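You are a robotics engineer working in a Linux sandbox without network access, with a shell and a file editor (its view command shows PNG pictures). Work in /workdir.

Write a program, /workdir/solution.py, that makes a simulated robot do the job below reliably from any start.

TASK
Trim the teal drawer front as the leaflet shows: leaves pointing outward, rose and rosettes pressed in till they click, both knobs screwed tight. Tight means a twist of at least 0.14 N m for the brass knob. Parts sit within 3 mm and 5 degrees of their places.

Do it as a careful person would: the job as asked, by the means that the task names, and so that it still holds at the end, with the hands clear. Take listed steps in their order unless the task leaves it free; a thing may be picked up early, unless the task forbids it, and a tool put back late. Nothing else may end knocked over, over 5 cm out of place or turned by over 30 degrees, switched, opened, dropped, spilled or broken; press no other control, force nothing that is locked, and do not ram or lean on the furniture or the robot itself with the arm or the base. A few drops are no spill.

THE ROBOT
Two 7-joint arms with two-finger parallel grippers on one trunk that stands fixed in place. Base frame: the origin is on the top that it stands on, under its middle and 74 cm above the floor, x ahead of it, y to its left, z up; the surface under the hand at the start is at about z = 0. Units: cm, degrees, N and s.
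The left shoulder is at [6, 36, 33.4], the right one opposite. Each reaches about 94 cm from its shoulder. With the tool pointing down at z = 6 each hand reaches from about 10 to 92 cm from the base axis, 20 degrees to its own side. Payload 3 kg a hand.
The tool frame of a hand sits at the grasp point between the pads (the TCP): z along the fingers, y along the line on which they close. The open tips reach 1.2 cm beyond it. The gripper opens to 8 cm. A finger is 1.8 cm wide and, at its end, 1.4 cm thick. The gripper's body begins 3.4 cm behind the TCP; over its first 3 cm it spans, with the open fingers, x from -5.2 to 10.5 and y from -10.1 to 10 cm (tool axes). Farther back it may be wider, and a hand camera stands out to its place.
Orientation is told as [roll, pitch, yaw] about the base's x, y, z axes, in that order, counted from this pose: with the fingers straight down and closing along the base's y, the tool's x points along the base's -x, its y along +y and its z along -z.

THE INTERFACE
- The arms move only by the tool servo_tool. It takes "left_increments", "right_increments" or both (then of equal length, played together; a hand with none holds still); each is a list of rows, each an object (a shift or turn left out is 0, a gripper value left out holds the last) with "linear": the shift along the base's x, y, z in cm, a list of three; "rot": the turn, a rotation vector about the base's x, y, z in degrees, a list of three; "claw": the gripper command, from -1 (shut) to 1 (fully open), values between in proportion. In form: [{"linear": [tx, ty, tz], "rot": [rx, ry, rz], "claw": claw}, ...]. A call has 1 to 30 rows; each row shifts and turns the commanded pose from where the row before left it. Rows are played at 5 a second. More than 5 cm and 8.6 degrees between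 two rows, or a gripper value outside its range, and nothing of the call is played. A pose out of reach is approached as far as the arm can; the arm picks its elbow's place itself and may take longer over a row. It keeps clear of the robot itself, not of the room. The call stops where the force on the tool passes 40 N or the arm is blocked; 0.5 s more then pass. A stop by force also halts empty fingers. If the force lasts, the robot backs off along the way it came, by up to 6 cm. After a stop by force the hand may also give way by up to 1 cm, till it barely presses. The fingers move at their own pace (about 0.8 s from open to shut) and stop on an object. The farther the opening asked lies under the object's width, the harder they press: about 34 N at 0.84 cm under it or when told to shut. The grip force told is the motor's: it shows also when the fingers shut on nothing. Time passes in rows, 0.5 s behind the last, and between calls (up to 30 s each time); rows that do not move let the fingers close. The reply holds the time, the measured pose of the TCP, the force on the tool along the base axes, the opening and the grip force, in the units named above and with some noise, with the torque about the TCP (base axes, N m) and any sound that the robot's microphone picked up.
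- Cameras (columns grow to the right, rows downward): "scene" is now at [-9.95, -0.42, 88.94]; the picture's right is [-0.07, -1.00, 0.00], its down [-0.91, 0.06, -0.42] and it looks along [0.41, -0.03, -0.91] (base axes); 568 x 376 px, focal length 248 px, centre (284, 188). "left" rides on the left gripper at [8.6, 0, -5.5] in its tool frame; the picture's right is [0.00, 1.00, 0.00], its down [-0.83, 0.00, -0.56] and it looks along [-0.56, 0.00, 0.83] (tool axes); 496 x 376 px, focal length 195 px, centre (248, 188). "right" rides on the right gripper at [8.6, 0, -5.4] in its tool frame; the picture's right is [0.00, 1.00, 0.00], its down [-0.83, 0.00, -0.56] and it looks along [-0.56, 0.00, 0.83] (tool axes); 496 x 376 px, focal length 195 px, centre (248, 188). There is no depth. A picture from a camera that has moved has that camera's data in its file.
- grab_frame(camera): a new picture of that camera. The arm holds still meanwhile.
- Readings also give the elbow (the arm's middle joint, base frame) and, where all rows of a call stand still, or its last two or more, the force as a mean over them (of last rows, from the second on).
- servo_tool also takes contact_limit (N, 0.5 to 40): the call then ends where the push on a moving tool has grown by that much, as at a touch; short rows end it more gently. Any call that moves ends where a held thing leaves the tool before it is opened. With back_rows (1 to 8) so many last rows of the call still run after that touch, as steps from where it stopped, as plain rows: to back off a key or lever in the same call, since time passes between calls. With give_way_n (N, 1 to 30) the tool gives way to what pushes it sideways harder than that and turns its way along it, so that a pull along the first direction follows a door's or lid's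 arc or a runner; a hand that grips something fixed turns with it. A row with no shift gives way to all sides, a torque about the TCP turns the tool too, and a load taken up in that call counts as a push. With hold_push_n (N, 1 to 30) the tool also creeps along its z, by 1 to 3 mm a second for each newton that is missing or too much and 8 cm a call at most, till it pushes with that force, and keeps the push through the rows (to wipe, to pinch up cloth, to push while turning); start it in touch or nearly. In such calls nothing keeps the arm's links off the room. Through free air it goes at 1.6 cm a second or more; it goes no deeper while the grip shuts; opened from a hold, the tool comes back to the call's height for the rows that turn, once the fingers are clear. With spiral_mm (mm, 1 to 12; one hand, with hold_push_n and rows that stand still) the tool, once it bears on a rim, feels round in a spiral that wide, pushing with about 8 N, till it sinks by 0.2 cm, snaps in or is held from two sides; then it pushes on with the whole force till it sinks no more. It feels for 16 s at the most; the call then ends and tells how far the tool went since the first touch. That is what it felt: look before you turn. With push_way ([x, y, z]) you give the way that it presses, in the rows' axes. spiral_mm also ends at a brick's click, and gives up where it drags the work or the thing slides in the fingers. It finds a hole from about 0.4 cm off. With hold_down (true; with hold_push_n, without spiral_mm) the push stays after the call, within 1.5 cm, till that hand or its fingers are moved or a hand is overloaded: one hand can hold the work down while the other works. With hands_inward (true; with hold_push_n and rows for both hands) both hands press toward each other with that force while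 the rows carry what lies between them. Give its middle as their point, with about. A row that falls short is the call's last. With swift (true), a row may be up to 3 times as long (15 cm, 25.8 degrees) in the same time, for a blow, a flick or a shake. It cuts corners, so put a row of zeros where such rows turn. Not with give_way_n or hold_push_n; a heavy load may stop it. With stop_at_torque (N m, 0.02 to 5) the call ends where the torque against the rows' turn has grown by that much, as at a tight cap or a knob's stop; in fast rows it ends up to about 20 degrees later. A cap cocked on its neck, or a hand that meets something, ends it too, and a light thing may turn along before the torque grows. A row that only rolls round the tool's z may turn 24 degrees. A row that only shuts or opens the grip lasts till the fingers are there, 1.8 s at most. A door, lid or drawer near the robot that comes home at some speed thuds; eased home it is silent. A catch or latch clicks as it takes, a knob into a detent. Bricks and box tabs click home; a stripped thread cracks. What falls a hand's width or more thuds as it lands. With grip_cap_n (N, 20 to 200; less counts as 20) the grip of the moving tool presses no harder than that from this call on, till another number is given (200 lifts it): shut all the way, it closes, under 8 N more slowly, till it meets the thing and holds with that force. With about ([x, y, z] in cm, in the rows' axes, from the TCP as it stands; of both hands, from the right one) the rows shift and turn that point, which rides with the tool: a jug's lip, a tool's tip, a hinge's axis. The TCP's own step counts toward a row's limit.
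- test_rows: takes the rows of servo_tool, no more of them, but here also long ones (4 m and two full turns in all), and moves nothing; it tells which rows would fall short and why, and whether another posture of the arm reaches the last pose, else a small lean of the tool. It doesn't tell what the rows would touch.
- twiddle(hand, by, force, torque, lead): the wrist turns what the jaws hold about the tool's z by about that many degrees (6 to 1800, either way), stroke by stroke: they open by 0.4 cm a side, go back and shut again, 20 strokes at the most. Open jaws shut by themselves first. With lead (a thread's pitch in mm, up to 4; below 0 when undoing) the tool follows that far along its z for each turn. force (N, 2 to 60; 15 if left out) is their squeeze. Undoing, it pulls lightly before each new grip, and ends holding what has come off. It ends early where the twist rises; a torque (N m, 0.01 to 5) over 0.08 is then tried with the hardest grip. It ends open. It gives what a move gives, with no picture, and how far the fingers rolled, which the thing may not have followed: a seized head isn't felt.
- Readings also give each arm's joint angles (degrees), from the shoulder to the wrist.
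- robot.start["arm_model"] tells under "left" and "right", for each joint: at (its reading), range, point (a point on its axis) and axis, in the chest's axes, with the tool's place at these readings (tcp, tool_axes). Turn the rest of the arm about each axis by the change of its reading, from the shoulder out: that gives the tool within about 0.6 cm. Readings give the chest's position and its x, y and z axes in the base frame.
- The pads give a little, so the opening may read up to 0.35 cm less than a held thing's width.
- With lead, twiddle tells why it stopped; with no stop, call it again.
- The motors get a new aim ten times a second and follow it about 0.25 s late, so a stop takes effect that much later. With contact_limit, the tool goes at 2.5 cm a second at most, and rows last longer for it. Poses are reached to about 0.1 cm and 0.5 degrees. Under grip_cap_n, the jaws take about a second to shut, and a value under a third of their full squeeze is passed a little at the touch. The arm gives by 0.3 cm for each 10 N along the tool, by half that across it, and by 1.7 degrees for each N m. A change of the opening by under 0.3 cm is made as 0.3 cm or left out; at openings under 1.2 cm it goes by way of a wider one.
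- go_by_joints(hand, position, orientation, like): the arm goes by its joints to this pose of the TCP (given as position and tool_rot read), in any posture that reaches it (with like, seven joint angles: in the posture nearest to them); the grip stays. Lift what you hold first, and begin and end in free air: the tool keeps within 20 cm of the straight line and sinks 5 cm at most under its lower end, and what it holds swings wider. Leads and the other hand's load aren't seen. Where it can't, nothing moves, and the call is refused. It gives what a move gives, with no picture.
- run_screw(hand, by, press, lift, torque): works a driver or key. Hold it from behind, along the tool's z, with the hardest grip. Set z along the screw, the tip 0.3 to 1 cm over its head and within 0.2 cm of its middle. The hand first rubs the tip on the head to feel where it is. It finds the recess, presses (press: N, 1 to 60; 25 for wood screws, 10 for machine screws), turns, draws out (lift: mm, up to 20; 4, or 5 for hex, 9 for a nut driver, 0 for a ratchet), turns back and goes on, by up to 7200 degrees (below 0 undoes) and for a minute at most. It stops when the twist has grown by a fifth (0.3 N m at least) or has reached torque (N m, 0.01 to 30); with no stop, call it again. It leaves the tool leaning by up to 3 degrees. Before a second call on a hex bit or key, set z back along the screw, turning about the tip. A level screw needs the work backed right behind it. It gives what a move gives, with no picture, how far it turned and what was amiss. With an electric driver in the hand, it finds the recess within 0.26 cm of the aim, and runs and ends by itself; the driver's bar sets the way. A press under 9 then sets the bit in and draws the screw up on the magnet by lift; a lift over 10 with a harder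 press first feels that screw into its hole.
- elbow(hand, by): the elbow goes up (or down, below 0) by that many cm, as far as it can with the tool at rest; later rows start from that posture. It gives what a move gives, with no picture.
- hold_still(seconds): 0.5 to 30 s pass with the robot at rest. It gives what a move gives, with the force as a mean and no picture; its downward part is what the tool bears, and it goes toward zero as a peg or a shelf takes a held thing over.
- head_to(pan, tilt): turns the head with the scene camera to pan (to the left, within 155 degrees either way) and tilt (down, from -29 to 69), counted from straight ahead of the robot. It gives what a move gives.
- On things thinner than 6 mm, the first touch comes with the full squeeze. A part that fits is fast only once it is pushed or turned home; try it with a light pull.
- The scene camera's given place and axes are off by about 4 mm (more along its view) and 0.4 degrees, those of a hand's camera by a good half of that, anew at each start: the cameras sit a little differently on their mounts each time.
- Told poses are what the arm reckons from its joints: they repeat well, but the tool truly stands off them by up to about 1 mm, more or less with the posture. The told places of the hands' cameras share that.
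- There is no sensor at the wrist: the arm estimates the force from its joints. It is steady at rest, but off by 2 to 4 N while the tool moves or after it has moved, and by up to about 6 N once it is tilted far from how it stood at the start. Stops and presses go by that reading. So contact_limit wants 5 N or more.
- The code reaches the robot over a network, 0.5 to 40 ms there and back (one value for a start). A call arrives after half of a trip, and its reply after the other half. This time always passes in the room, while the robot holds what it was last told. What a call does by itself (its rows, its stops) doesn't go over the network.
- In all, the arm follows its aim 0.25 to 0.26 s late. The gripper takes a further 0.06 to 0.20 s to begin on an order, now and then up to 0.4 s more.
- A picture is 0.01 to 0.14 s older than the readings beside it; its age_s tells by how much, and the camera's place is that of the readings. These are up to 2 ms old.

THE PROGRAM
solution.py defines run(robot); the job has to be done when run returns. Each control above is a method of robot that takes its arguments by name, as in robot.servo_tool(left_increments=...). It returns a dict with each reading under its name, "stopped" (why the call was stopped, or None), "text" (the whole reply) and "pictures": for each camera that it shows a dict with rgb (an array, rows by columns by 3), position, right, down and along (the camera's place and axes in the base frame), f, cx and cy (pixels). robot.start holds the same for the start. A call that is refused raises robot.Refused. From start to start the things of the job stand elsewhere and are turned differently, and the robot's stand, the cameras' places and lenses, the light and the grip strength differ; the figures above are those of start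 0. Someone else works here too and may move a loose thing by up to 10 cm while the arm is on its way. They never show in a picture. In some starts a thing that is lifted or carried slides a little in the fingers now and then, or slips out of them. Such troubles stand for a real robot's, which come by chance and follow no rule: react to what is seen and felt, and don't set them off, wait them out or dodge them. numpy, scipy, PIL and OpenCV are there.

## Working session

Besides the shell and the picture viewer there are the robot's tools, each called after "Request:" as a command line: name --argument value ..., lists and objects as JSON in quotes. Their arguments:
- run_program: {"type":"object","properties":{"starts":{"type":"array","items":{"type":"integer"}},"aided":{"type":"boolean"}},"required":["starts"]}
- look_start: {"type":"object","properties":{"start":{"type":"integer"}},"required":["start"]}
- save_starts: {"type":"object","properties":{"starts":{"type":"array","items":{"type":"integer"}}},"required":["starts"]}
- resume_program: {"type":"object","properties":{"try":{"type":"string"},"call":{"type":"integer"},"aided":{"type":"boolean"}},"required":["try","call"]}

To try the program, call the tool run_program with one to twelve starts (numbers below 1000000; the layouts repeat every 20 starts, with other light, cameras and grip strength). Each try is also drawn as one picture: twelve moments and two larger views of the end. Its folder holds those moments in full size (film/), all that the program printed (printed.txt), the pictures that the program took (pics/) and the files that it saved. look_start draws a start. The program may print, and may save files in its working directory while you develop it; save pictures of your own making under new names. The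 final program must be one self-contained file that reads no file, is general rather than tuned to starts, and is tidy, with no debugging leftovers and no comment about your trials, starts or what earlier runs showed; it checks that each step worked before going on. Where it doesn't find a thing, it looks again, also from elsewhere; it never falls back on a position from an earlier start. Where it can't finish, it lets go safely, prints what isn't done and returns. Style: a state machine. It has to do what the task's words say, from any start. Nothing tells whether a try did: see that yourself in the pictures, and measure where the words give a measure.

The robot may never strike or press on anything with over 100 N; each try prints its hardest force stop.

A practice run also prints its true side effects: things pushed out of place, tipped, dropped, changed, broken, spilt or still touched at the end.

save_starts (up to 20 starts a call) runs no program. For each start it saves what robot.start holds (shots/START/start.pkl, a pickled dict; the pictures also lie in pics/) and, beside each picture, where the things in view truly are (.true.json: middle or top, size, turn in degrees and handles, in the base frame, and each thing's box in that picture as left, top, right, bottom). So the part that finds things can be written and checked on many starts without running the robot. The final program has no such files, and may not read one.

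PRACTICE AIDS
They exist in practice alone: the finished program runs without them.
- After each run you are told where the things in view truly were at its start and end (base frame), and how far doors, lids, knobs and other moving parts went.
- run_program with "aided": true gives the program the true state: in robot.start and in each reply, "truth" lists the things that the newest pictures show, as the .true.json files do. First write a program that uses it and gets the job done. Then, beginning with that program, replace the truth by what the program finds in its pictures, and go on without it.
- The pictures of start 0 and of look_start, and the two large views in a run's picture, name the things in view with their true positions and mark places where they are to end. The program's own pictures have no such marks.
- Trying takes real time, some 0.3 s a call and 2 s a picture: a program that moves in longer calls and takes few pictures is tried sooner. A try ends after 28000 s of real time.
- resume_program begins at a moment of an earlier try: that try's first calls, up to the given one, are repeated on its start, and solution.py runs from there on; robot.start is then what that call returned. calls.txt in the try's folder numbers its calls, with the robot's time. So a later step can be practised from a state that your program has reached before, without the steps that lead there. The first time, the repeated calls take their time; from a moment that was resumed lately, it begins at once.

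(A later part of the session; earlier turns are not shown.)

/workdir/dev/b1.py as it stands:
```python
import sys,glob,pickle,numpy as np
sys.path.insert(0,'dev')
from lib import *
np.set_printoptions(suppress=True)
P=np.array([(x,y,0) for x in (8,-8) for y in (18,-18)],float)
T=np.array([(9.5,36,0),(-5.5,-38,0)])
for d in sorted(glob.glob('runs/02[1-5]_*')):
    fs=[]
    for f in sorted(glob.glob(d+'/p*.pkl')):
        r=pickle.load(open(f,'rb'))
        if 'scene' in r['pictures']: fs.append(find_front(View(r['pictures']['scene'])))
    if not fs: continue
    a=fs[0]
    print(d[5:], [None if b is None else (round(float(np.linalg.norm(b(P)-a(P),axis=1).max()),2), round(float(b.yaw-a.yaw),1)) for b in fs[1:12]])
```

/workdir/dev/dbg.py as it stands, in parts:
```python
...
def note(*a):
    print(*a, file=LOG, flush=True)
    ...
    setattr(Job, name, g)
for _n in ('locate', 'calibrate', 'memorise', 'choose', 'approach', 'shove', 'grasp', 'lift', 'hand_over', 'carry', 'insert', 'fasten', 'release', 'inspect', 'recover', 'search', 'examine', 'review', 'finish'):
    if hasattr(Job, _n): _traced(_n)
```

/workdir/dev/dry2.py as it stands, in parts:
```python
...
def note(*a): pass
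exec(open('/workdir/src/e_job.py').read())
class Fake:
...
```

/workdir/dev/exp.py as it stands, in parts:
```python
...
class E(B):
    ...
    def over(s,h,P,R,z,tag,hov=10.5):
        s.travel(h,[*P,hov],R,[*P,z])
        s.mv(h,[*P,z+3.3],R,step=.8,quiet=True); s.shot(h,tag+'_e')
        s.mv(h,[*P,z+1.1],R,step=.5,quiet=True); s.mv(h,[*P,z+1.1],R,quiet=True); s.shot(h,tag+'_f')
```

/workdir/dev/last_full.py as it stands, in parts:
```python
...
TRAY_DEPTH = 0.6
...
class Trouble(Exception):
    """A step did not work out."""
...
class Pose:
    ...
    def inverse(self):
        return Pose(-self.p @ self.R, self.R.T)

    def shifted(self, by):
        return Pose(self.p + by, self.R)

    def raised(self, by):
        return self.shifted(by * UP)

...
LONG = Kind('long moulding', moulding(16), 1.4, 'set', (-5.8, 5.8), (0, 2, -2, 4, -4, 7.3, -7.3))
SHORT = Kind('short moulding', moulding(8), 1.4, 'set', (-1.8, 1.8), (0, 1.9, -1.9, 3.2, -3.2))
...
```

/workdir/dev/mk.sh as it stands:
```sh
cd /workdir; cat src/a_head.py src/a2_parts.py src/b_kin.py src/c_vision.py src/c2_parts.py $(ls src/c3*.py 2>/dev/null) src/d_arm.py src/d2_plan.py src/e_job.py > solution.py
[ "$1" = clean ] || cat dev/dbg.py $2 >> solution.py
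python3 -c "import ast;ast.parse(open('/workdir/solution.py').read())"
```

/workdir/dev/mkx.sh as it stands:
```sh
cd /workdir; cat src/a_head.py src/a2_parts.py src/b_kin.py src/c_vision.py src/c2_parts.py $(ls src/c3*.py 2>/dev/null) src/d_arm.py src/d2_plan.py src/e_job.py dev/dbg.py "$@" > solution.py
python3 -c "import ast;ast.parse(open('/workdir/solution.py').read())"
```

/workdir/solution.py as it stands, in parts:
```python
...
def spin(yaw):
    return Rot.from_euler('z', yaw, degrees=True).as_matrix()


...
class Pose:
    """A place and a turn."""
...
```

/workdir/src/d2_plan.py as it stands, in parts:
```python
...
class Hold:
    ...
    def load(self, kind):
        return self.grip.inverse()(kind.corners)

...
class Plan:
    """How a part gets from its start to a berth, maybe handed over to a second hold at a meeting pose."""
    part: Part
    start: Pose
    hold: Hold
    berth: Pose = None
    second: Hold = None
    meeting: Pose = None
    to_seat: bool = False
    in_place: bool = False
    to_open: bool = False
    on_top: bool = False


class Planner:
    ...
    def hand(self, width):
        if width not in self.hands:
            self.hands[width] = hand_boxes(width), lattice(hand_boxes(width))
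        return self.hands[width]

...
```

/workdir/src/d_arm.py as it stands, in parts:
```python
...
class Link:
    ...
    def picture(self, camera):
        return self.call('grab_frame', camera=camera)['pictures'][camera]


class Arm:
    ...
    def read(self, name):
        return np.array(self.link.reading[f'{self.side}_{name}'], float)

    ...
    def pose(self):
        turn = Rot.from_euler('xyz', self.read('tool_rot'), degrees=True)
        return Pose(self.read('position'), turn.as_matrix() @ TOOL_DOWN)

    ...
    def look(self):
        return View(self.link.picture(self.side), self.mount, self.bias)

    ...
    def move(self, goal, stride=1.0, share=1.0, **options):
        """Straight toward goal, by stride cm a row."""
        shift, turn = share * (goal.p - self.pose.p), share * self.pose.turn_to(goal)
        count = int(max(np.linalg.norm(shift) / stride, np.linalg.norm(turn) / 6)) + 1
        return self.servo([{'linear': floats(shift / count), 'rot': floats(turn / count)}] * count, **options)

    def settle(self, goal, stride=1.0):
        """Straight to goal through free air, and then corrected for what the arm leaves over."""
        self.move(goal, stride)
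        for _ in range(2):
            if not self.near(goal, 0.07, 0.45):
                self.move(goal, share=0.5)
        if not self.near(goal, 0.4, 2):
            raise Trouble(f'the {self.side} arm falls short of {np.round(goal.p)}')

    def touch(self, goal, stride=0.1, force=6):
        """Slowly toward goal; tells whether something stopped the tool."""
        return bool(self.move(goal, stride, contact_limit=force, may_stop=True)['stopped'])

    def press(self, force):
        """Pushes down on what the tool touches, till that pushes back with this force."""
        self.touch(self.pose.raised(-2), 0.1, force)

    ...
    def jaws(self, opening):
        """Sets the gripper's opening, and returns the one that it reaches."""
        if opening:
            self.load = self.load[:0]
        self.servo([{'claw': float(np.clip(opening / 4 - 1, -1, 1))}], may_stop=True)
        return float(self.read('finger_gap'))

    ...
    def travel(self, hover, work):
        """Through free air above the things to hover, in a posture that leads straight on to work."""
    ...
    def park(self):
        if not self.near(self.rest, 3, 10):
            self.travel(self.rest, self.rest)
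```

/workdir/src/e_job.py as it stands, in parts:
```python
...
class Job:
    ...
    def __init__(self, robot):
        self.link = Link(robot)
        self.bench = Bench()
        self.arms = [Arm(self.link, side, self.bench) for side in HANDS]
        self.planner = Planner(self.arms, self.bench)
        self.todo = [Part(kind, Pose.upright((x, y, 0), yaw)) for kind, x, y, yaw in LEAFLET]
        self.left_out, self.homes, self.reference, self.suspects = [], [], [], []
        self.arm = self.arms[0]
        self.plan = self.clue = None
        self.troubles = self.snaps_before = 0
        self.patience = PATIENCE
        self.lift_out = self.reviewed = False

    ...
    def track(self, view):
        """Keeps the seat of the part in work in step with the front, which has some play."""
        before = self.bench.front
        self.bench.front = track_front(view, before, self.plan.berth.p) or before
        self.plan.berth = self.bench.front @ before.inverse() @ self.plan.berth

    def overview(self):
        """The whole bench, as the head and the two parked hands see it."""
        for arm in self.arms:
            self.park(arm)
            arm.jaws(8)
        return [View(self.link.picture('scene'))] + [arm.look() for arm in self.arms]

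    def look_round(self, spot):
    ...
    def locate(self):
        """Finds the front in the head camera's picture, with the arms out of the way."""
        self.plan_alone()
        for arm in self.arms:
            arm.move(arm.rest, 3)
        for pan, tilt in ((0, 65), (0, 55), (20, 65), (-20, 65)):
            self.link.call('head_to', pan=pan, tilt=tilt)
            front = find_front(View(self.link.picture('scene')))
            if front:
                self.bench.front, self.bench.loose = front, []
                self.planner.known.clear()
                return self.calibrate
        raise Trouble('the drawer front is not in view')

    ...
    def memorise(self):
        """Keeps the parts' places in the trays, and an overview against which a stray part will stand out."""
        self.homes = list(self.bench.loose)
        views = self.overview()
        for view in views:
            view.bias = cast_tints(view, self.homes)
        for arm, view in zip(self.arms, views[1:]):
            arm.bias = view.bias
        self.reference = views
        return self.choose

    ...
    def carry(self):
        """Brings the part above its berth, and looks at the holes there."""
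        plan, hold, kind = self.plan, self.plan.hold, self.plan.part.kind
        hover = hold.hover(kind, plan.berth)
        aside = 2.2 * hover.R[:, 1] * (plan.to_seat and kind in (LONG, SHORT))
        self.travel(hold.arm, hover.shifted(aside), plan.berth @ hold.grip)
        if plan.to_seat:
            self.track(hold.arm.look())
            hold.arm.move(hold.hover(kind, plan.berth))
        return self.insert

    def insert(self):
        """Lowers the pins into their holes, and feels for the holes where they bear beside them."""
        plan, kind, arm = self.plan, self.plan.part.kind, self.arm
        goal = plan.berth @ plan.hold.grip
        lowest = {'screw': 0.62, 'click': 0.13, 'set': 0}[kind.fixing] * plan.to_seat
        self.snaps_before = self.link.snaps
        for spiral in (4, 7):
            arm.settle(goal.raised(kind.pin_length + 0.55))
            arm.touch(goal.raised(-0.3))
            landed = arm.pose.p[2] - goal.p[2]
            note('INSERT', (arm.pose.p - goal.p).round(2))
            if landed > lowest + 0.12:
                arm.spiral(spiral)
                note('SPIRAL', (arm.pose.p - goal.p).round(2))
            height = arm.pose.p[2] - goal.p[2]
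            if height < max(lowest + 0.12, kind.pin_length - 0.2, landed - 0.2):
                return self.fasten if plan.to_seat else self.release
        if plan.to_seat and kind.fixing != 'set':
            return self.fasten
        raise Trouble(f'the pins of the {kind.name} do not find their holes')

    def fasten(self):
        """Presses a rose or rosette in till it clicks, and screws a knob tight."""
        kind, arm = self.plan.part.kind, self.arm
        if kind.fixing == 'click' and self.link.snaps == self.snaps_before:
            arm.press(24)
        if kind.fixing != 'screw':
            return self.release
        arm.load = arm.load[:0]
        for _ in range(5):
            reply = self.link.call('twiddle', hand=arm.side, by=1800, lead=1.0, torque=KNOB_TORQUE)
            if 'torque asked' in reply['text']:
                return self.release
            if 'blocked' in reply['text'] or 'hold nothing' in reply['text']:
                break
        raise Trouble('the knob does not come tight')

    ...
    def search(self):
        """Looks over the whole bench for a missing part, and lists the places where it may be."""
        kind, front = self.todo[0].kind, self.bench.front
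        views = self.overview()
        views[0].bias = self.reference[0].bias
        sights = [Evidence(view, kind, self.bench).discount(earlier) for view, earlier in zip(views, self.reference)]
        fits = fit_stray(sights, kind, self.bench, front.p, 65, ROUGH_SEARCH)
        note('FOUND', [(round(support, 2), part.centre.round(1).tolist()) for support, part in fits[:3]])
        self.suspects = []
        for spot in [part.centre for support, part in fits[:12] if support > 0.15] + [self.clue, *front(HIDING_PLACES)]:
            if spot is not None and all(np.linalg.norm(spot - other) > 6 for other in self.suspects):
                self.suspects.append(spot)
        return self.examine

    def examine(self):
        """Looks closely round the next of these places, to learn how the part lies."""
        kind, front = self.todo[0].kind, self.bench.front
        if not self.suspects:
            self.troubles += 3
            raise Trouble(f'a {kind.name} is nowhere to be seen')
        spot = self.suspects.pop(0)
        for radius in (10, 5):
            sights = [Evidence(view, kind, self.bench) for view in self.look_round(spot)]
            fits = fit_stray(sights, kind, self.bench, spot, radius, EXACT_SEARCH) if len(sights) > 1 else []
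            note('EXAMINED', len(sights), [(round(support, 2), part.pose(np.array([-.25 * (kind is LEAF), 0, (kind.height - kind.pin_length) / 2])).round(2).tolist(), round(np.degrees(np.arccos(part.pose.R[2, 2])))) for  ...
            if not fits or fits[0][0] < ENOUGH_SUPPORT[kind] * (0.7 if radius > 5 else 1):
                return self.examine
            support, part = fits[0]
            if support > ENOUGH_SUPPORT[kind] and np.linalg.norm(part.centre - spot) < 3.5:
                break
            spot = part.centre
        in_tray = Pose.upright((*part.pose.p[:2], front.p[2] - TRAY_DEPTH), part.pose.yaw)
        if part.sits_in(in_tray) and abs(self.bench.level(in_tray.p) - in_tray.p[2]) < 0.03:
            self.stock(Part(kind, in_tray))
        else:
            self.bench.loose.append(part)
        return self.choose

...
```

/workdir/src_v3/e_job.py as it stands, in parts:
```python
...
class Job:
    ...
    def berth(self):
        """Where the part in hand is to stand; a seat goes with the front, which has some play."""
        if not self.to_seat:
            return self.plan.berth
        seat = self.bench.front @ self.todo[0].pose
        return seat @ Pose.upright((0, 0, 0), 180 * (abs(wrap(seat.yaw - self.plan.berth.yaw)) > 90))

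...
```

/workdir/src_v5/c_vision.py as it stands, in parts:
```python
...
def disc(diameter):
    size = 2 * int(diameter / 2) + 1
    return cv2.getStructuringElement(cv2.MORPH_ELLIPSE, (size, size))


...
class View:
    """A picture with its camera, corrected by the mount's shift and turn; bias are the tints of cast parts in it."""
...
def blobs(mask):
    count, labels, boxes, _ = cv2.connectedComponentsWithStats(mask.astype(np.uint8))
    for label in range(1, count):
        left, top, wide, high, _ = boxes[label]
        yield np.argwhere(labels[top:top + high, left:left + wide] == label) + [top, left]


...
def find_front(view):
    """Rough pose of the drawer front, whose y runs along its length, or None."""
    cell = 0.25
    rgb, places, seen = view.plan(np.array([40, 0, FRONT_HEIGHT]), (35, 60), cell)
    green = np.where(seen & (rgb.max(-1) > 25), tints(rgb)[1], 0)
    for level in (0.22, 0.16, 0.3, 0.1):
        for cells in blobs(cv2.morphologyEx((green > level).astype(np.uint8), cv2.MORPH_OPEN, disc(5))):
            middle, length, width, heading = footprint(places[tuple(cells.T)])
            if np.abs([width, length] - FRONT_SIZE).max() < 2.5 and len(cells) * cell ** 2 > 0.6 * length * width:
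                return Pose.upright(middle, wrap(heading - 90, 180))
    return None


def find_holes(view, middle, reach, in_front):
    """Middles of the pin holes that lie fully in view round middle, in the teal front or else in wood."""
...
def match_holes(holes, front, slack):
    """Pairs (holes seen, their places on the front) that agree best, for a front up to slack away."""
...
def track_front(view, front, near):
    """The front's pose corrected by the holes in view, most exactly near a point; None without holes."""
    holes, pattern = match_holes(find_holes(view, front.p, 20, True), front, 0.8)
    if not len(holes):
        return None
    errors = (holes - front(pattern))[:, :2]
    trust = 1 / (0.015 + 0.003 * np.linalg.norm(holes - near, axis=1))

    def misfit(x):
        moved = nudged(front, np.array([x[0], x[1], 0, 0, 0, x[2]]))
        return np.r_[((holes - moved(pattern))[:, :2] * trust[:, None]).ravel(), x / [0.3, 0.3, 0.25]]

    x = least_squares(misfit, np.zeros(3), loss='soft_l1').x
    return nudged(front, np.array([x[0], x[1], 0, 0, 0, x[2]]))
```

```bash
cd /workdir && cp -r src src_v6 && python3 - <<'E'
import re
def sub(f, a, b):
    s=open(f).read(); assert s.count(a)==1, (f,a,s.count(a)); open(f,'w').write(s.replace(a,b))
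V='src/c_vision.py'; J='src/e_job.py'
sub(V, '''        for cells in blobs(cv2.morphologyEx((green > level).astype(np.uint8), cv2.MORPH_OPEN, disc(5))):
''', '''        mask = cv2.morphologyEx((green > level).astype(np.uint8), cv2.MORPH_OPEN, disc(5))
        for cells in blobs(cv2.morphologyEx(mask, cv2.MORPH_CLOSE, disc(21))):
''')
sub(V, '''most exactly near a point; None without holes."""
    holes, pattern = match_holes(find_holes(view, front.p, 20, True), front, 0.8)
    if not len(holes):
        return None
    errors = (holes - front(pattern))[:, :2]
''', '''most exactly near a point; None if they do not match."""
    seen = find_holes(view, front.p, 20, True)
    holes, pattern = match_holes(seen, front, 0.8)
    if len(holes) <= 0.4 * len(seen):
        return None
''')
sub(J, '''        self.plan = self.clue = None
''', '''        self.plan = self.clue = self.sighted = None
''')
sub(J, '''        """Keeps the seat of the part in work in step with the front, which has some play."""
        before = self.bench.front
        self.bench.front = track_front(view, before, self.plan.berth.p) or before
        self.plan.berth = self.bench.front @ before.inverse() @ self.plan.berth

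    def overview(self):
        """The whole bench, as the head and the two parked hands see it."""
        for arm in self.arms:
            self.park(arm)
            arm.jaws(8)
        return [View(self.link.picture('scene'))] + [arm.look() for arm in self.arms]
''', '''        """Keeps the seat of the part in work in step with the front, which has some play; tells whether it could."""
        front = track_front(view, self.bench.front, self.plan.berth.p)
        if front:
            self.bench.front, self.plan.berth = front, front @ self.bench.front.inverse() @ self.plan.berth
        return bool(front)

    def follow_board(self, view):
        """Tells whether the head sees the board in a new place; all that is known to be on it then moves along."""
        before, now, ends = self.sighted, find_front(view), [(0, 18, 0), (0, -18, 0)]
        if not now or np.linalg.norm(now(ends) - before(ends), axis=1).max() < 0.8:
            return False
        shift, self.sighted = now @ before.inverse(), now
        self.bench.front = shift @ self.bench.front
        for part in {*self.homes, *self.bench.loose}:
            part.pose = shift @ part.pose
        if self.plan:
            self.plan.start, self.plan.berth = shift @ self.plan.start, shift @ self.plan.berth
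        self.planner.known.clear()
        return True

    def head_view(self):
        for arm in self.arms:
            self.park(arm)
        return View(self.link.picture('scene'))

    def overview(self):
        """The whole bench, as the head and the two parked hands see it."""
        views = [self.head_view()]
        for arm in self.arms:
            arm.jaws(8)
            views.append(arm.look())
        return views
''')
sub(J, '''            front = find_front(View(self.link.picture('scene')))
            if front:
                self.bench.front, self.bench.loose = front, []
''', '''            self.sighted = find_front(self.head_view())
            if self.sighted:
                self.bench.front, self.bench.loose = self.sighted, []
''')
sub(J, '''        self.homes = list(self.bench.loose)
        views = self.overview()
''', '''        self.homes = list(self.bench.loose)
        views = self.overview()
        if self.follow_board(views[0]):
            raise Trouble('the board has been moved')
''')
sub(J, '''        """Brings the part above its berth, and looks at the holes there."""
        plan, hold, kind = self.plan, self.plan.hold, self.plan.part.kind
        hover = hold.hover(kind, plan.berth)
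        aside = 2.2 * hover.R[:, 1] * (plan.to_seat and kind in (LONG, SHORT))
        self.travel(hold.arm, hover.shifted(aside), plan.berth @ hold.grip)
        if plan.to_seat:
            self.track(hold.arm.look())
            hold.arm.move(hold.hover(kind, plan.berth))
        return self.insert
''', '''        """Brings the part above its berth, and looks at the holes there."""
        plan, hold, kind = self.plan, self.plan.hold, self.plan.part.kind
        hover = hold.hover(kind, plan.berth)
        aside = 2.2 * hover.R[:, 1] * (plan.to_seat and kind in (LONG, SHORT))
        self.travel(hold.arm, hover.shifted(aside), plan.berth @ hold.grip)
        if plan.to_seat:
            if not self.track(hold.arm.look()) and not plan.doubted:
                return self.relocate
            hold.arm.move(hold.hover(kind, plan.berth))
        return self.insert

    def relocate(self):
        """Looks for the front again, with the part in hand."""
        self.plan.doubted = not self.follow_board(self.head_view())
        note('RELOCATE', self.plan.doubted, self.bench.front.p.round(2), round(self.bench.front.yaw, 1))
        return self.carry
''')
sub('src/d2_plan.py', '''    on_top: bool = False
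''', '''    on_top: bool = False
    doubted: bool = False
''')
sub(J, '''            arm.settle(goal.raised(kind.pin_length + 0.55))
            arm.touch(goal.raised(-0.3))
''', '''            if not arm.touch(clear, 0.5, 10):
                arm.trim(clear)
            arm.touch(goal.raised(-0.3))
''')
sub(J, '''        goal = plan.berth @ plan.hold.grip
        lowest =''', '''        goal = plan.berth @ plan.hold.grip
        clear = goal.raised(kind.pin_length + 0.55)
        lowest =''')
sub('src/d_arm.py', '''        """Straight to goal through free air, and then corrected for what the arm leaves over."""
        self.move(goal, stride)
        for _ in range(2):
''', '''        """Straight and exactly to goal, through free air."""
        self.move(goal, stride)
        self.trim(goal)

    def trim(self, goal):
        """Corrects what the arm has left over on its way to goal."""
        for _ in range(2):
''')
sub(J, '''        arm.load = arm.load[:0]
        for _ in range(5):
''', '''        arm.press(8)
        arm.load = arm.load[:0]
        for _ in range(5):
''')
sub(J, """'hold nothing' in reply['text']""", """'nothing' in reply['text']""")
sub(J, '''        kind, front = self.todo[0].kind, self.bench.front
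        views = self.overview()
        views[0].bias''', '''        views = self.overview()
        self.follow_board(views[0])
        kind, front = self.todo[0].kind, self.bench.front
        views[0].bias''')
sub(J, '''front.p[2] - TRAY_DEPTH), part.pose.yaw)''', '''front.p[2] - TRAY_DEPTH), (front if kind.round else part.pose).yaw)''')
sub('dev/dbg.py', "'carry', 'insert'", "'carry', 'relocate', 'insert'")
E
export OMP_NUM_THREADS=1; python3 dev/b1.py | cut -c1-200; grep -h "twidd" runs/025*/log.txt | grep -c nothing;  grep -h "twidd" runs/0*/log.txt | grep -o "stopped: .*" | sed 's/[0-9.]//g' | sort | uniq -c
```

```text
021_start20 [(0.0, 0.0), (0.0, 0.0), (0.0, 0.0), (0.26, -0.4), (0.27, -0.4), (0.12, 0.0), (0.0, 0.0), (0.0, 0.0), (0.0, 0.0), (0.0, 0.0), (0.0, 0.0)]
021_start21 [(0.0, 0.0), (0.0, 0.0), (0.0, 0.0), (0.0, 0.0), (0.0, 0.0), (0.0, 0.0), (0.0, 0.0), (0.0, 0.0), (0.0, 0.0), (0.0, 0.0), (0.0, 0.0)]
021_start22 [(0.12, 0.0), (0.28, -0.4), (0.12, 0.0), (0.18, 0.0), (0.12, 0.0), (0.18, 0.0), (0.12, 0.0), (0.18, 0.0), (0.18, 0.0), (0.18, 0.0), (0.12, 0.0)]
021_start23 [(0.12, 0.0), (0.0, 0.0), (0.41, -0.6), (0.25, 0.0), (0.39, -0.5), (0.25, 0.0), (0.12, 0.0), (0.13, 0.0), (0.25, 0.0), (0.18, 0.0), (0.13, 0.0)]
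021_start24 [(0.0, 0.0), (0.0, 0.0), (0.0, 0.0), (0.36, -0.5), (0.32, -0.5), (0.0, 0.0), (0.0, 0.0)]
021_start25 [(0.39, 0.9), (0.34, 0.6), (0.25, 0.0), (0.25, 0.0), (0.28, 0.0), (0.22, 0.5), (0.27, 0.5), (0.12, 0.0), (0.12, 0.0), (0.12, 0.0)]
021_start26 [(0.22, 0.5), (0.23, 0.5), (0.23, 0.5), (0.23, 0.5), (0.23, 0.5), (0.23, 0.5), (0.23, 0.5), (0.23, 0.5), (0.36, 1.0), (0.23, 0.5), (0.35, 0.5)]
021_start27 [(0.29, -0.5), (0.1, 0.0), (0.18, -0.0), (0.17, 0.0), (0.13, 0.0), (0.13, 0.0), (0.13, 0.0), (0.15, 0.0), (0.15, 0.0), (0.15, 0.0), (0.15, 0.0)]
022_start20 [(0.0, 0.0), (0.12, 0.0), (0.25, 0.0), (0.12, 0.0), (0.12, 0.0), (0.25, 0.0), (0.25, 0.0), (0.25, 0.0)]
022_start21 [(0.0, 0.0)]
022_start22 [(0.0, 0.0), (0.13, 0.0), (0.12, 0.0), (0.12, 0.0), (0.12, 0.0), (0.0, 0.0), (0.0, 0.0), (0.12, 0.0), (0.0, 0.0), (0.0, 0.0), (0.0, 0.0)]
022_start23 [(0.0, 0.0), (0.0, 0.0), (0.28, 0.0), (0.0, 0.0), (0.33, -0.5), (0.25, 0.0), (0.28, 0.0), (0.13, 0.0), (0.18, 0.0), (0.13, 0.0), (0.13, 0.0)]
023_start20 [(0.0, 0.0), (0.0, 0.0), (0.0, 0.0), (0.0, 0.0), (0.0, 0.0), (0.0, 0.0), (0.0, 0.0), (0.0, 0.0), (0.0, 0.0), (0.22, -0.4)]
023_start21 [(0.0, 0.0), (0.0, 0.0), (0.0, 0.0), (0.0, 0.0), (0.0, 0.0), (0.0, 0.0), (0.0, 0.0), (0.0, 0.0), (0.0, 0.0), (0.0, 0.0), (0.0, 0.0)]
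023_start22 [(0.0, 0.0), (0.0, 0.0), (0.28, 0.0), (0.13, 0.0), (0.0, 0.0), (0.34, -0.5), (0.13, 0.0), (0.34, -0.5), (0.12, 0.0), (0.12, 0.0), (0.12, 0.0)]
023_start23 [(0.12, 0.0), (0.0, 0.0), (0.13, 0.0), (0.12, 0.0), (0.12, 0.0), (0.12, 0.0), (0.13, 0.0), (0.12, 0.0), (0.13, 0.0), (0.12, 0.0), (0.13, 0.0)]
023_start24 [(0.0, 0.0), (0.01, -0.0), (0.01, -0.0), (0.0, 0.0), (0.01, -0.0), (0.0, 0.0), (0.01, 0.0), (0.01, 0.0), (0.0, -0.0), (0.01, -0.0), (0.06, -0.1)]
023_start25 [(0.0, 0.0), (0.12, 0.0), (0.0, 0.0), (0.0, 0.0), (0.0, 0.0), (0.0, 0.0), (0.0, 0.0), (0.0, 0.0), (0.12, 0.0), (0.0, 0.0), (0.0, 0.0)]
024_start21 [(0.0, 0.0), (0.0, 0.0), (0.0, 0.0), (0.0, 0.0), (0.0, 0.0), (0.0, 0.0)]
024_start22 [(0.0, 0.0), (0.0, 0.0), (0.0, 0.0), (0.0, 0.0)]
024_start23 [(0.0, 0.0), (0.13, 0.0), (0.0, 0.0), (0.13, 0.0), (0.3, -0.5), (0.0, 0.0), (0.12, 0.0), (0.0, 0.0)]
024_start24 [(0.0, 0.0), (0.0, 0.0), (0.12, 0.0), (0.0, 0.0), (0.0, 0.0)]
024_start25 [(0.25, 0.4), (0.28, 0.5), (0.12, 0.0), (0.12, 0.0), (0.12, 0.0), (0.0, 0.0), (0.12, 0.0), (0.26, 0.5)]
025_start40 [(0.0, 0.0)]
025_start41 [(0.0, 0.0), (0.26, -0.5)]
025_start42 [(0.23, 0.5)]
025_start43 [(0.0, 0.0)]
025_start44 [(0.0, 0.0)]
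025_start45 [(0.0, 0.0)]
025_start46 [(0.0, 0.0), (0.18, 0.0)]
025_start47 [(0.12, 0.0)]
025_start48 [(0.0, 0.0), (0.0, 0.0), (0.0, 0.0), (0.0, 0.0)]
025_start49 [(0.0, 0.0)]
025_start51 [(0.27, 0.5)]
025_start53 [(0.0, 0.0), (0.0, 0.0), (0.0, 0.0), (0.12, 0.0), (0.13, 0.0)]
4
      1 stopped: the arm was blocked (hand on something outside); the commanded pose is now the measured one | fingers rolled:  | strokes: 
      2 stopped: the grip shut on nothing
      4 stopped: the jaws are shut, and hold nothing
     35 stopped: the twist at the wrist rose to the torque asked for
```

```bash
cd /workdir && cat > dev/moved.py <<'E'

# ---- harness: the program's belief of the board's place is shifted, as if the board had been moved
_EV = []
def _moved(name):
    f = getattr(Job, name)
    def g(self):
        if not _EV:
            seed = int(abs(self.link.robot.start['left_position'][0] * 1000 + self.link.robot.start['right_position'][1] * 77))
            rng = np.random.default_rng(seed); _EV.append(rng)
            first = [('memorise', 0), ('choose', 0), ('carry', 0), ('choose', 1), ('carry', 2)][rng.integers(5)]
            second = (('choose', 'carry')[rng.integers(2)], int(rng.integers(3, 9)))
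            third = (('choose', 'carry')[rng.integers(2)], int(rng.integers(9, 13)))
            _EV.extend([first, second, third]); note('EVENTS', _EV[1:])
        if (name, len(self.bench.seated)) in _EV[1:] and (name != 'carry' or self.plan.to_seat):
            _EV.remove((name, len(self.bench.seated))); rng = _EV[0]
            y = self.bench.front.p[1]
            dy = rng.uniform(1.5, 10) * (-np.sign(y) if abs(y) > 4 else rng.choice([-1, 1]))
            new = Pose(self.bench.front.p + [rng.uniform(-2, 0), dy, 0], spin(rng.uniform(-3, 3)) @ self.bench.front.R)
            S = new @ self.bench.front.inverse()
            note('MOVED', name, len(self.bench.seated), (new.p - self.bench.front.p).round(1), round(S.yaw, 1), 'true', self.bench.front.p.round(2), round(self.bench.front.yaw, 1))
            self.bench.front, self.sighted = new, S @ self.sighted
            for part in {*self.homes, *self.bench.loose}: part.pose = S @ part.pose
            if self.plan and name == 'carry': self.plan.start, self.plan.berth = S @ self.plan.start, S @ self.plan.berth
            self.planner.known.clear()
        return f(self)
    g.__name__ = name
    setattr(Job, name, g)
for _n in ('memorise', 'choose', 'carry'): _moved(_n)
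E
bash dev/mkx.sh dev/moved.py && python3 -m pyflakes solution.py 2>&1 | head; sed -n 1,12p dev/dry2.py
```

```text
python3.13: No module named pyflakes
"""Kinematic dry run of the nominal job plus look_round tours; reports the hazards of the routes taken."""
exec(open('/workdir/dev/lib.py').read())
from multiprocessing import Pool
def note(*a): pass
exec(open('/workdir/src/e_job.py').read())
class Fake:
    class Refused(Exception): pass
    def __init__(s,n):
        s.start=PK(f'/workdir/shots/{n}/start.pkl'); s.r=dict(s.start,stopped=None,text=''); s.H=[]; s.n=0
    def put(s,h,q):
        p=s.A[h].chain.forward(q)[0]; s.r=dict(s.r); s.r[h+'_joint angles']=list(q); s.r[h+'_position']=list(p.p.round(2)); s.r[h+'_tool_rot']=list(Rot.from_matrix(p.R@TOOL_DOWN).as_euler('xyz',degrees=True).round(1)); return s.r
    def go_by_joints(s,hand,position,orientation,like):
```

Request:
run_program --starts '[20,21,22,23,24,25,26,31]'

```text
start 20: the program ran to its end; ended at 3277 s after 1469 calls; force stops 2, the hardest at 40 N; side effects: none; picture: runs/028_start20/film.png
truly, at the start (base frame, cm): long beaded moulding middle [28.5, 36.0, 3.0], turned 0.0 degrees; long beaded moulding middle [28.5, 31.0, 3.0], turned 0.0 degrees; short beaded moulding middle [24.5, 26.0, 3.0], turned 0.0 degrees; short beaded moulding middle [24.5, 21.0, 3.0], turned 0.0 degrees; cast leaf middle [35.4, 26.0, 2.9], turned 0.0 degrees; cast leaf middle [35.4, 21.0, 2.9], turned 0.0 degrees; small cast rosette middle [20.5, -26.5, 3.3], turned -90.0 degrees; small cast rosette middle [20.5, -33.5, 3.3], turned -90.0 degrees; small cast rosette middle [28.0, -26.5, 3.3], turned -90.0 degrees; large cast rose middle [28.0, -33.5, 3.6], turned -90.0 degrees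; brass knob middle [35.5, -26.5, 3.9], turned -90.0 degrees; brass knob middle [35.5, -33.5, 3.9], turned -90.0 degrees; drawer front leaflet middle [61.5, -2.8, 13.3], turned -90.0 degrees; trim carrying board middle [32.5, -2.5, 1.4], turned -90.0 degrees; drawer front middle [26.0, -2.5, 2.4], turned -90.0 degrees
truly, at the end (base frame, cm): long beaded moulding middle [20.0, -2.5, 3.6], turned -90.0 degrees; long beaded moulding middle [32.0, -2.6, 3.6], turned -91.0 degrees; short beaded moulding middle [24.7, 30.1, 3.4], turned 169.0 degrees; short beaded moulding middle [25.9, -12.6, 3.6], turned -1.0 degrees; cast leaf middle [26.0, -8.0, 3.5], turned -90.0 degrees; cast leaf middle [26.0, 2.9, 3.5], turned 89.0 degrees; small cast rosette middle [20.0, -12.5, 3.9], turned -91.0 degrees; small cast rosette middle [32.1, 7.4, 3.9], turned -90.0 degrees; small cast rosette middle [32.0, -12.6, 3.9], turned -90.0 degrees; small cast rosette middle [20.1, 7.5, 3.9], turned -91.0 degrees; large cast rose middle [26.0, -2.6, 4.2], turned -90.0 degrees; brass knob middle [25.9, -17.8, 4.5], turned -87.0 degrees; brass knob middle [26.1, 12.6, 4.5], turned -90.0 degrees
memorise: the board has been moved
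insert: the pins of the long moulding do not find their holes
approach: the short moulding is not where it was
grasp: the fingers met something above the short moulding
grasp: the fingers met something above the short moulding
grasp: the fingers met something above the short moulding
grasp: the fingers met something above the short moulding
grasp: the fingers met something above the short moulding
insert: the pins of the short moulding do not find their holes
grasp: the fingers met something above the short moulding
inspect: the top of the short moulding is 0.3 cm off
inspect: the top of the short moulding is 1.0 cm off
inspect: the top of the short moulding is 1.2 cm off
inspect: the short moulding does not stand in its place
inspect: the short moulding does not stand in its place
inspect: the short moulding does not stand in its place
inspect: the left arm was stopped: stopped in row 3 (left hand): the force on the tool passed its limit at 40 N (the readings are from after the stop); the commanded pose is now the measured one
insert: the pins of the short moulding do not find their holes
Not done: the short moulding at [0.0, 10.0] cm from the middle of the front.

start 21: the program ran to its end; ended at 1119 s after 506 calls; force stops 0; side effects: none; picture: runs/028_start21/film.png
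truly, at the start (base frame, cm): long beaded moulding middle [28.5, 31.0, 3.0], turned 0.0 degrees; long beaded moulding middle [28.5, 26.0, 3.0], turned 0.0 degrees; short beaded moulding middle [24.5, 21.0, 3.0], turned 0.0 degrees; short beaded moulding middle [24.5, 16.0, 3.0], turned 0.0 degrees; cast leaf middle [35.3, 21.0, 2.9], turned 0.0 degrees; cast leaf middle [35.3, 16.0, 2.9], turned 0.0 degrees; small cast rosette middle [20.5, -31.5, 3.3], turned -90.0 degrees; small cast rosette middle [28.0, -31.5, 3.3], turned -90.0 degrees; large cast rose middle [28.0, -38.5, 3.6], turned -90.0 degrees; brass knob middle [35.5, -31.5, 3.9], turned -90.0 degrees; brass knob middle [35.5, -38.5, 3.9], turned -90.0 degrees; drawer front leaflet middle [61.0, -7.5, 13.3], turned -90.0 degrees; trim carrying board middle [32.5, -7.5, 1.4], turned -90.0 degrees
truly, at the end (base frame, cm): long beaded moulding middle [20.0, -7.5, 3.6], turned -90.0 degrees; long beaded moulding middle [32.0, -7.5, 3.6], turned -90.0 degrees; short beaded moulding middle [26.0, 2.5, 3.6], turned 0.0 degrees; short beaded moulding middle [25.9, -17.5, 3.6], turned 0.0 degrees; cast leaf middle [26.0, -2.1, 3.5], turned 90.0 degrees; cast leaf middle [26.0, -13.0, 3.5], turned -90.0 degrees; small cast rosette middle [20.0, -17.5, 3.9], turned -90.0 degrees; small cast rosette middle [32.0, -17.6, 3.9], turned -91.0 degrees; small cast rosette middle [32.1, 2.4, 3.9], turned -90.0 degrees; small cast rosette middle [20.1, 2.5, 3.9], turned -91.0 degrees; large cast rose middle [26.0, -7.5, 4.2], turned -90.0 degrees; brass knob middle [25.9, -22.7, 4.5], turned -84.0 degrees; brass knob middle [26.1, 7.7, 4.5], turned -87.0 degrees
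approach: the leaf is not where it was
approach: the rosette is not where it was

start 22: the program ran to its end; ended at 1018 s after 448 calls; force stops 0; side effects: none; picture: runs/028_start22/film.png
truly, at the start (base frame, cm): long beaded moulding middle [33.5, 36.0, 3.0], turned 0.0 degrees; long beaded moulding middle [33.5, 31.0, 3.0], turned 0.0 degrees; short beaded moulding middle [29.5, 26.0, 3.0], turned 0.0 degrees; short beaded moulding middle [29.5, 21.0, 3.0], turned 0.0 degrees; cast leaf middle [40.3, 26.0, 2.9], turned 0.0 degrees; cast leaf middle [40.3, 21.0, 2.9], turned 0.0 degrees; small cast rosette middle [25.5, -26.5, 3.3], turned -90.0 degrees; small cast rosette middle [25.5, -33.5, 3.3], turned -90.0 degrees; small cast rosette middle [25.5, -40.5, 3.3], turned -90.0 degrees; small cast rosette middle [33.0, -26.5, 3.3], turned -90.0 degrees; large cast rose middle [33.0, -33.5, 3.6], turned -90.0 degrees; brass knob middle [40.5, -26.5, 3.9], turned -90.0 degrees; brass knob middle [40.5, -33.5, 3.9], turned -90.0 degrees; drawer front leaflet middle [66.4, -0.3, 13.3], turned -90.0 degrees; trim carrying board middle [37.5, -2.5, 1.4], turned -90.0 degrees; drawer front middle [31.0, -2.5, 2.4], turned -90.0 degrees
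truly, at the end (base frame, cm): long beaded moulding middle [37.0, -2.6, 3.6], turned -90.0 degrees; long beaded moulding middle [25.0, -2.5, 3.6], turned -90.0 degrees; short beaded moulding middle [31.0, -12.6, 3.6], turned 180.0 degrees; short beaded moulding middle [31.1, 7.5, 3.6], turned 180.0 degrees; cast leaf middle [31.0, -8.0, 3.5], turned -90.0 degrees; cast leaf middle [31.1, 2.9, 3.5], turned 90.0 degrees; small cast rosette middle [25.1, 7.5, 3.9], turned -90.0 degrees; small cast rosette middle [37.1, 7.4, 3.9], turned -91.0 degrees; small cast rosette middle [37.0, -12.6, 3.9], turned -90.0 degrees; small cast rosette middle [25.0, -12.5, 3.9], turned -90.0 degrees; large cast rose middle [31.0, -2.6, 4.2], turned -90.0 degrees; brass knob middle [31.0, -17.8, 4.5], turned -89.0 degrees; brass knob middle [31.1, 12.6, 4.5], turned -85.0 degrees
grasp: the fingers met something above the short moulding

start 23: the program ran to its end; ended at 1148 s after 537 calls; force stops 0; side effects: none; picture: runs/028_start23/film.png
truly, at the start (base frame, cm): long beaded moulding middle [28.5, 41.0, 3.0], turned 0.0 degrees; long beaded moulding middle [28.5, 36.0, 3.0], turned 0.0 degrees; short beaded moulding middle [24.5, 31.0, 3.0], turned 0.0 degrees; short beaded moulding middle [24.5, 26.0, 3.0], turned 0.0 degrees; cast leaf middle [35.3, 31.0, 2.9], turned 0.0 degrees; cast leaf middle [35.3, 26.0, 2.9], turned 0.0 degrees; small cast rosette middle [20.5, -21.5, 3.3], turned -90.0 degrees; small cast rosette middle [20.5, -28.5, 3.3], turned -90.0 degrees; small cast rosette middle [20.5, -35.5, 3.3], turned -90.0 degrees; small cast rosette middle [28.0, -21.5, 3.3], turned -90.0 degrees; large cast rose middle [28.0, -28.5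, 3.6], turned -90.0 degrees; brass knob middle [35.5, -21.5, 3.9], turned -90.0 degrees; brass knob middle [35.5, -28.5, 3.9], turned -90.0 degrees; drawer front leaflet middle [61.4, 1.4, 13.3], turned -91.0 degrees; trim carrying board middle [32.5, 2.5, 1.4], turned -90.0 degrees; drawer front middle [26.0, 2.5, 2.4], turned -90.0 degrees
truly, at the end (base frame, cm): long beaded moulding middle [32.0, 2.4, 3.6], turned -90.0 degrees; long beaded moulding middle [20.0, 2.5, 3.6], turned -90.0 degrees; short beaded moulding middle [26.0, -7.5, 3.6], turned 0.0 degrees; short beaded moulding middle [26.1, 12.4, 3.6], turned -180.0 degrees; cast leaf middle [26.0, 7.9, 3.5], turned 90.0 degrees; cast leaf middle [26.0, -3.0, 3.5], turned -90.0 degrees; small cast rosette middle [20.0, -7.5, 3.9], turned -90.0 degrees; small cast rosette middle [32.1, 12.4, 3.9], turned -91.0 degrees; small cast rosette middle [32.0, -7.6, 3.9], turned -90.0 degrees; small cast rosette middle [20.1, 12.5, 3.9], turned -90.0 degrees; large cast rose middle [26.0, 2.4, 4.2], turned -91.0 degrees; brass knob middle [26.0, -12.8, 4.5], turned -90.0 degrees; brass knob middle [26.1, 17.6, 4.5], turned -86.0 degrees
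memorise: the board has been moved
approach: the rosette is not where it was
approach: the knob is not where it was

start 24: the program ran to its end; ended at 1067 s after 474 calls; force stops 1, the hardest at 40 N; side effects: none; picture: runs/028_start24/film.png
truly, at the start (base frame, cm): long beaded moulding middle [33.5, 46.0, 3.0], turned 0.0 degrees; long beaded moulding middle [33.5, 41.0, 3.0], turned 0.0 degrees; short beaded moulding middle [29.5, 36.0, 3.0], turned 0.0 degrees; short beaded moulding middle [29.5, 31.0, 3.0], turned 0.0 degrees; cast leaf middle [40.3, 36.0, 2.9], turned 0.0 degrees; cast leaf middle [40.3, 31.0, 2.9], turned 0.0 degrees; small cast rosette middle [25.5, -16.5, 3.3], turned -90.0 degrees; small cast rosette middle [25.5, -23.5, 3.3], turned -90.0 degrees; small cast rosette middle [25.5, -30.5, 3.3], turned -90.0 degrees; small cast rosette middle [33.0, -16.5, 3.3], turned -90.0 degrees; large cast rose middle [33.0, -23.5, 3.6], turned -90.0 degrees; brass knob middle [40.5, -16.5, 3.9], turned -90.0 degrees; brass knob middle [40.5, -23.5, 3.9], turned -90.0 degrees; drawer front leaflet middle [66.0, 7.5, 13.3], turned -90.0 degrees; trim carrying board middle [37.5, 7.5, 1.4], turned -90.0 degrees; drawer front middle [31.0, 7.5, 2.4], turned -90.0 degrees
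truly, at the end (base frame, cm): long beaded moulding middle [37.0, 7.5, 3.6], turned -90.0 degrees; long beaded moulding middle [25.0, 7.6, 3.6], turned 90.0 degrees; short beaded moulding middle [31.0, -2.5, 3.6], turned -1.0 degrees; short beaded moulding middle [31.1, 17.5, 3.6], turned 0.0 degrees; cast leaf middle [31.1, 13.0, 3.5], turned 90.0 degrees; cast leaf middle [31.0, 2.1, 3.5], turned -90.0 degrees; small cast rosette middle [37.1, 17.5, 3.9], turned -90.0 degrees; small cast rosette middle [25.0, -2.4, 3.9], turned -90.0 degrees; small cast rosette middle [37.0, -2.5, 3.9], turned -90.0 degrees; small cast rosette middle [25.1, 17.6, 3.9], turned -91.0 degrees; large cast rose middle [31.0, 7.5, 4.2], turned -90.0 degrees; brass knob middle [31.0, -7.7, 4.5], turned -82.0 degrees; brass knob middle [31.1, 22.7, 4.5], turned -87.0 degrees
approach: the rosette is not where it was
grasp: the fingers met something above the short moulding

start 25: the program ran to its end; ended at 1214 s after 542 calls; force stops 0; side effects: none; picture: runs/028_start25/film.png
truly, at the start (base frame, cm): long beaded moulding middle [33.5, 41.0, 3.0], turned 0.0 degrees; long beaded moulding middle [33.5, 36.0, 3.0], turned 0.0 degrees; short beaded moulding middle [29.5, 31.0, 3.0], turned 0.0 degrees; short beaded moulding middle [29.5, 26.0, 3.0], turned 0.0 degrees; cast leaf middle [40.3, 31.0, 2.9], turned 0.0 degrees; cast leaf middle [40.3, 26.0, 2.9], turned 0.0 degrees; small cast rosette middle [25.5, -21.5, 3.3], turned -90.0 degrees; small cast rosette middle [25.5, -28.5, 3.3], turned -90.0 degrees; small cast rosette middle [25.5, -35.5, 3.3], turned -90.0 degrees; small cast rosette middle [33.0, -21.5, 3.3], turned -90.0 degrees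; large cast rose middle [33.0, -28.5, 3.6], turned -90.0 degrees; brass knob middle [40.5, -21.5, 3.9], turned -90.0 degrees; brass knob middle [40.5, -28.5, 3.9], turned -90.0 degrees; drawer front leaflet middle [66.0, 2.5, 13.3], turned -90.0 degrees; trim carrying board middle [37.5, 2.5, 1.4], turned -90.0 degrees
truly, at the end (base frame, cm): long beaded moulding middle [37.0, 2.5, 3.6], turned 90.0 degrees; long beaded moulding middle [25.0, 2.6, 3.6], turned 90.0 degrees; short beaded moulding middle [31.0, -7.5, 3.6], turned 180.0 degrees; short beaded moulding middle [31.1, 12.5, 3.6], turned 0.0 degrees; cast leaf middle [31.0, -2.9, 3.5], turned -90.0 degrees; cast leaf middle [31.0, 8.0, 3.5], turned 90.0 degrees; small cast rosette middle [25.1, 12.5, 3.9], turned -92.0 degrees; small cast rosette middle [25.0, -7.5, 3.9], turned -91.0 degrees; small cast rosette middle [37.0, -7.5, 3.9], turned 8.0 degrees; small cast rosette middle [37.1, 12.5, 3.9], turned -91.0 degrees; large cast rose middle [31.0, 2.5, 4.2], turned -96.0 degrees; brass knob middle [30.9, -12.7, 4.5], turned -82.0 degrees; brass knob middle [31.1, 17.7, 4.5], turned -93.0 degrees
carry: the part slipped out of the left hand
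inspect: the rosette does not stand in its place
carry: the part slipped out of the left hand

start 26: the program ran to its end; ended at 1180 s after 553 calls; force stops 0; side effects: none; picture: runs/028_start26/film.png
truly, at the start (base frame, cm): long beaded moulding middle [33.5, 31.0, 3.0], turned 0.0 degrees; long beaded moulding middle [33.5, 26.0, 3.0], turned 0.0 degrees; short beaded moulding middle [29.5, 21.0, 3.0], turned 0.0 degrees; short beaded moulding middle [29.5, 16.0, 3.0], turned 0.0 degrees; cast leaf middle [40.3, 21.0, 2.9], turned 0.0 degrees; cast leaf middle [40.3, 16.0, 2.9], turned 0.0 degrees; small cast rosette middle [25.5, -31.5, 3.3], turned -90.0 degrees; small cast rosette middle [25.5, -38.5, 3.3], turned -90.0 degrees; small cast rosette middle [33.0, -31.5, 3.3], turned -90.0 degrees; large cast rose middle [33.0, -38.5, 3.6], turned -90.0 degrees; brass knob middle [40.5, -31.5, 3.9], turned -90.0 degrees; brass knob middle [40.5, -38.5, 3.9], turned -90.0 degrees; drawer front leaflet middle [66.0, -7.5, 13.3], turned -90.0 degrees; trim carrying board middle [37.5, -7.5, 1.4], turned -90.0 degrees
truly, at the end (base frame, cm): long beaded moulding middle [37.0, -7.6, 3.6], turned 90.0 degrees; long beaded moulding middle [25.0, -7.5, 3.6], turned 90.0 degrees; short beaded moulding middle [31.1, 2.5, 3.6], turned 0.0 degrees; short beaded moulding middle [31.0, -17.5, 3.6], turned 180.0 degrees; cast leaf middle [31.0, -2.1, 3.5], turned 89.0 degrees; cast leaf middle [31.0, -13.0, 3.5], turned -90.0 degrees; small cast rosette middle [25.0, -17.5, 3.9], turned -91.0 degrees; small cast rosette middle [37.0, -17.6, 3.9], turned -91.0 degrees; small cast rosette middle [37.1, 2.4, 3.9], turned -90.0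 degrees; small cast rosette middle [25.1, 2.5, 3.9], turned -91.0 degrees; large cast rose middle [31.0, -7.6, 4.2], turned -91.0 degrees; brass knob middle [31.0, -22.8, 4.5], turned -91.0 degrees; brass knob middle [31.1, 7.6, 4.5], turned -105.0 degrees
memorise: the board has been moved
carry: the part slipped out of the left hand
approach: the rosette is not where it was

start 31: the program ran to its end; ended at 1278 s after 579 calls; force stops 0; side effects: none; picture: runs/028_start31/film.png
truly, at the start (base frame, cm): long beaded moulding middle [33.5, 31.0, 3.0], turned 0.0 degrees; long beaded moulding middle [33.5, 26.0, 3.0], turned 0.0 degrees; short beaded moulding middle [29.5, 21.0, 3.0], turned 0.0 degrees; short beaded moulding middle [29.5, 16.0, 3.0], turned 0.0 degrees; cast leaf middle [40.4, 21.0, 2.9], turned 0.0 degrees; cast leaf middle [40.4, 16.0, 2.9], turned 0.0 degrees; small cast rosette middle [25.5, -31.5, 3.3], turned -90.0 degrees; small cast rosette middle [25.5, -38.5, 3.3], turned -90.0 degrees; small cast rosette middle [25.5, -45.5, 3.3], turned -90.0 degrees; small cast rosette middle [33.0, -31.5, 3.3], turned -90.0 degrees; large cast rose middle [33.0, -38.5, 3.6], turned -90.0 degrees; brass knob middle [40.5, -31.5, 3.9], turned -90.0 degrees; brass knob middle [40.5, -38.5, 3.9], turned -90.0 degrees; drawer front leaflet middle [66.0, -7.5, 13.3], turned -90.0 degrees; trim carrying board middle [37.5, -7.5, 1.4], turned -90.0 degrees; drawer front middle [31.0, -7.5, 2.4], turned -90.0 degrees
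truly, at the end (base frame, cm): long beaded moulding middle [25.0, -7.6, 3.6], turned -90.0 degrees; long beaded moulding middle [37.0, -7.6, 3.6], turned -90.0 degrees; short beaded moulding middle [30.9, -17.6, 3.6], turned -1.0 degrees; short beaded moulding middle [31.1, 2.4, 3.6], turned -1.0 degrees; cast leaf middle [31.0, -13.0, 3.5], turned -90.0 degrees; cast leaf middle [31.0, -2.1, 3.5], turned 90.0 degrees; small cast rosette middle [24.9, -17.5, 3.9], turned -91.0 degrees; small cast rosette middle [36.9, -17.6, 3.9], turned -130.0 degrees; small cast rosette middle [37.1, 2.4, 3.9], turned -90.0 degrees; small cast rosette middle [25.1, 2.5, 3.9], turned -91.0 degrees; large cast rose middle [31.0, -7.6, 4.2], turned -90.0 degrees; brass knob middle [30.9, -22.8, 4.5], turned -85.0 degrees; brass knob middle [31.1, 7.6, 4.5], turned -90.0 degrees
approach: the rose is not where it was
approach: the rosette is not where it was
carry: the part slipped out of the right hand
lift: the part slipped out of the right hand
approach: the short moulding is not where it was
```

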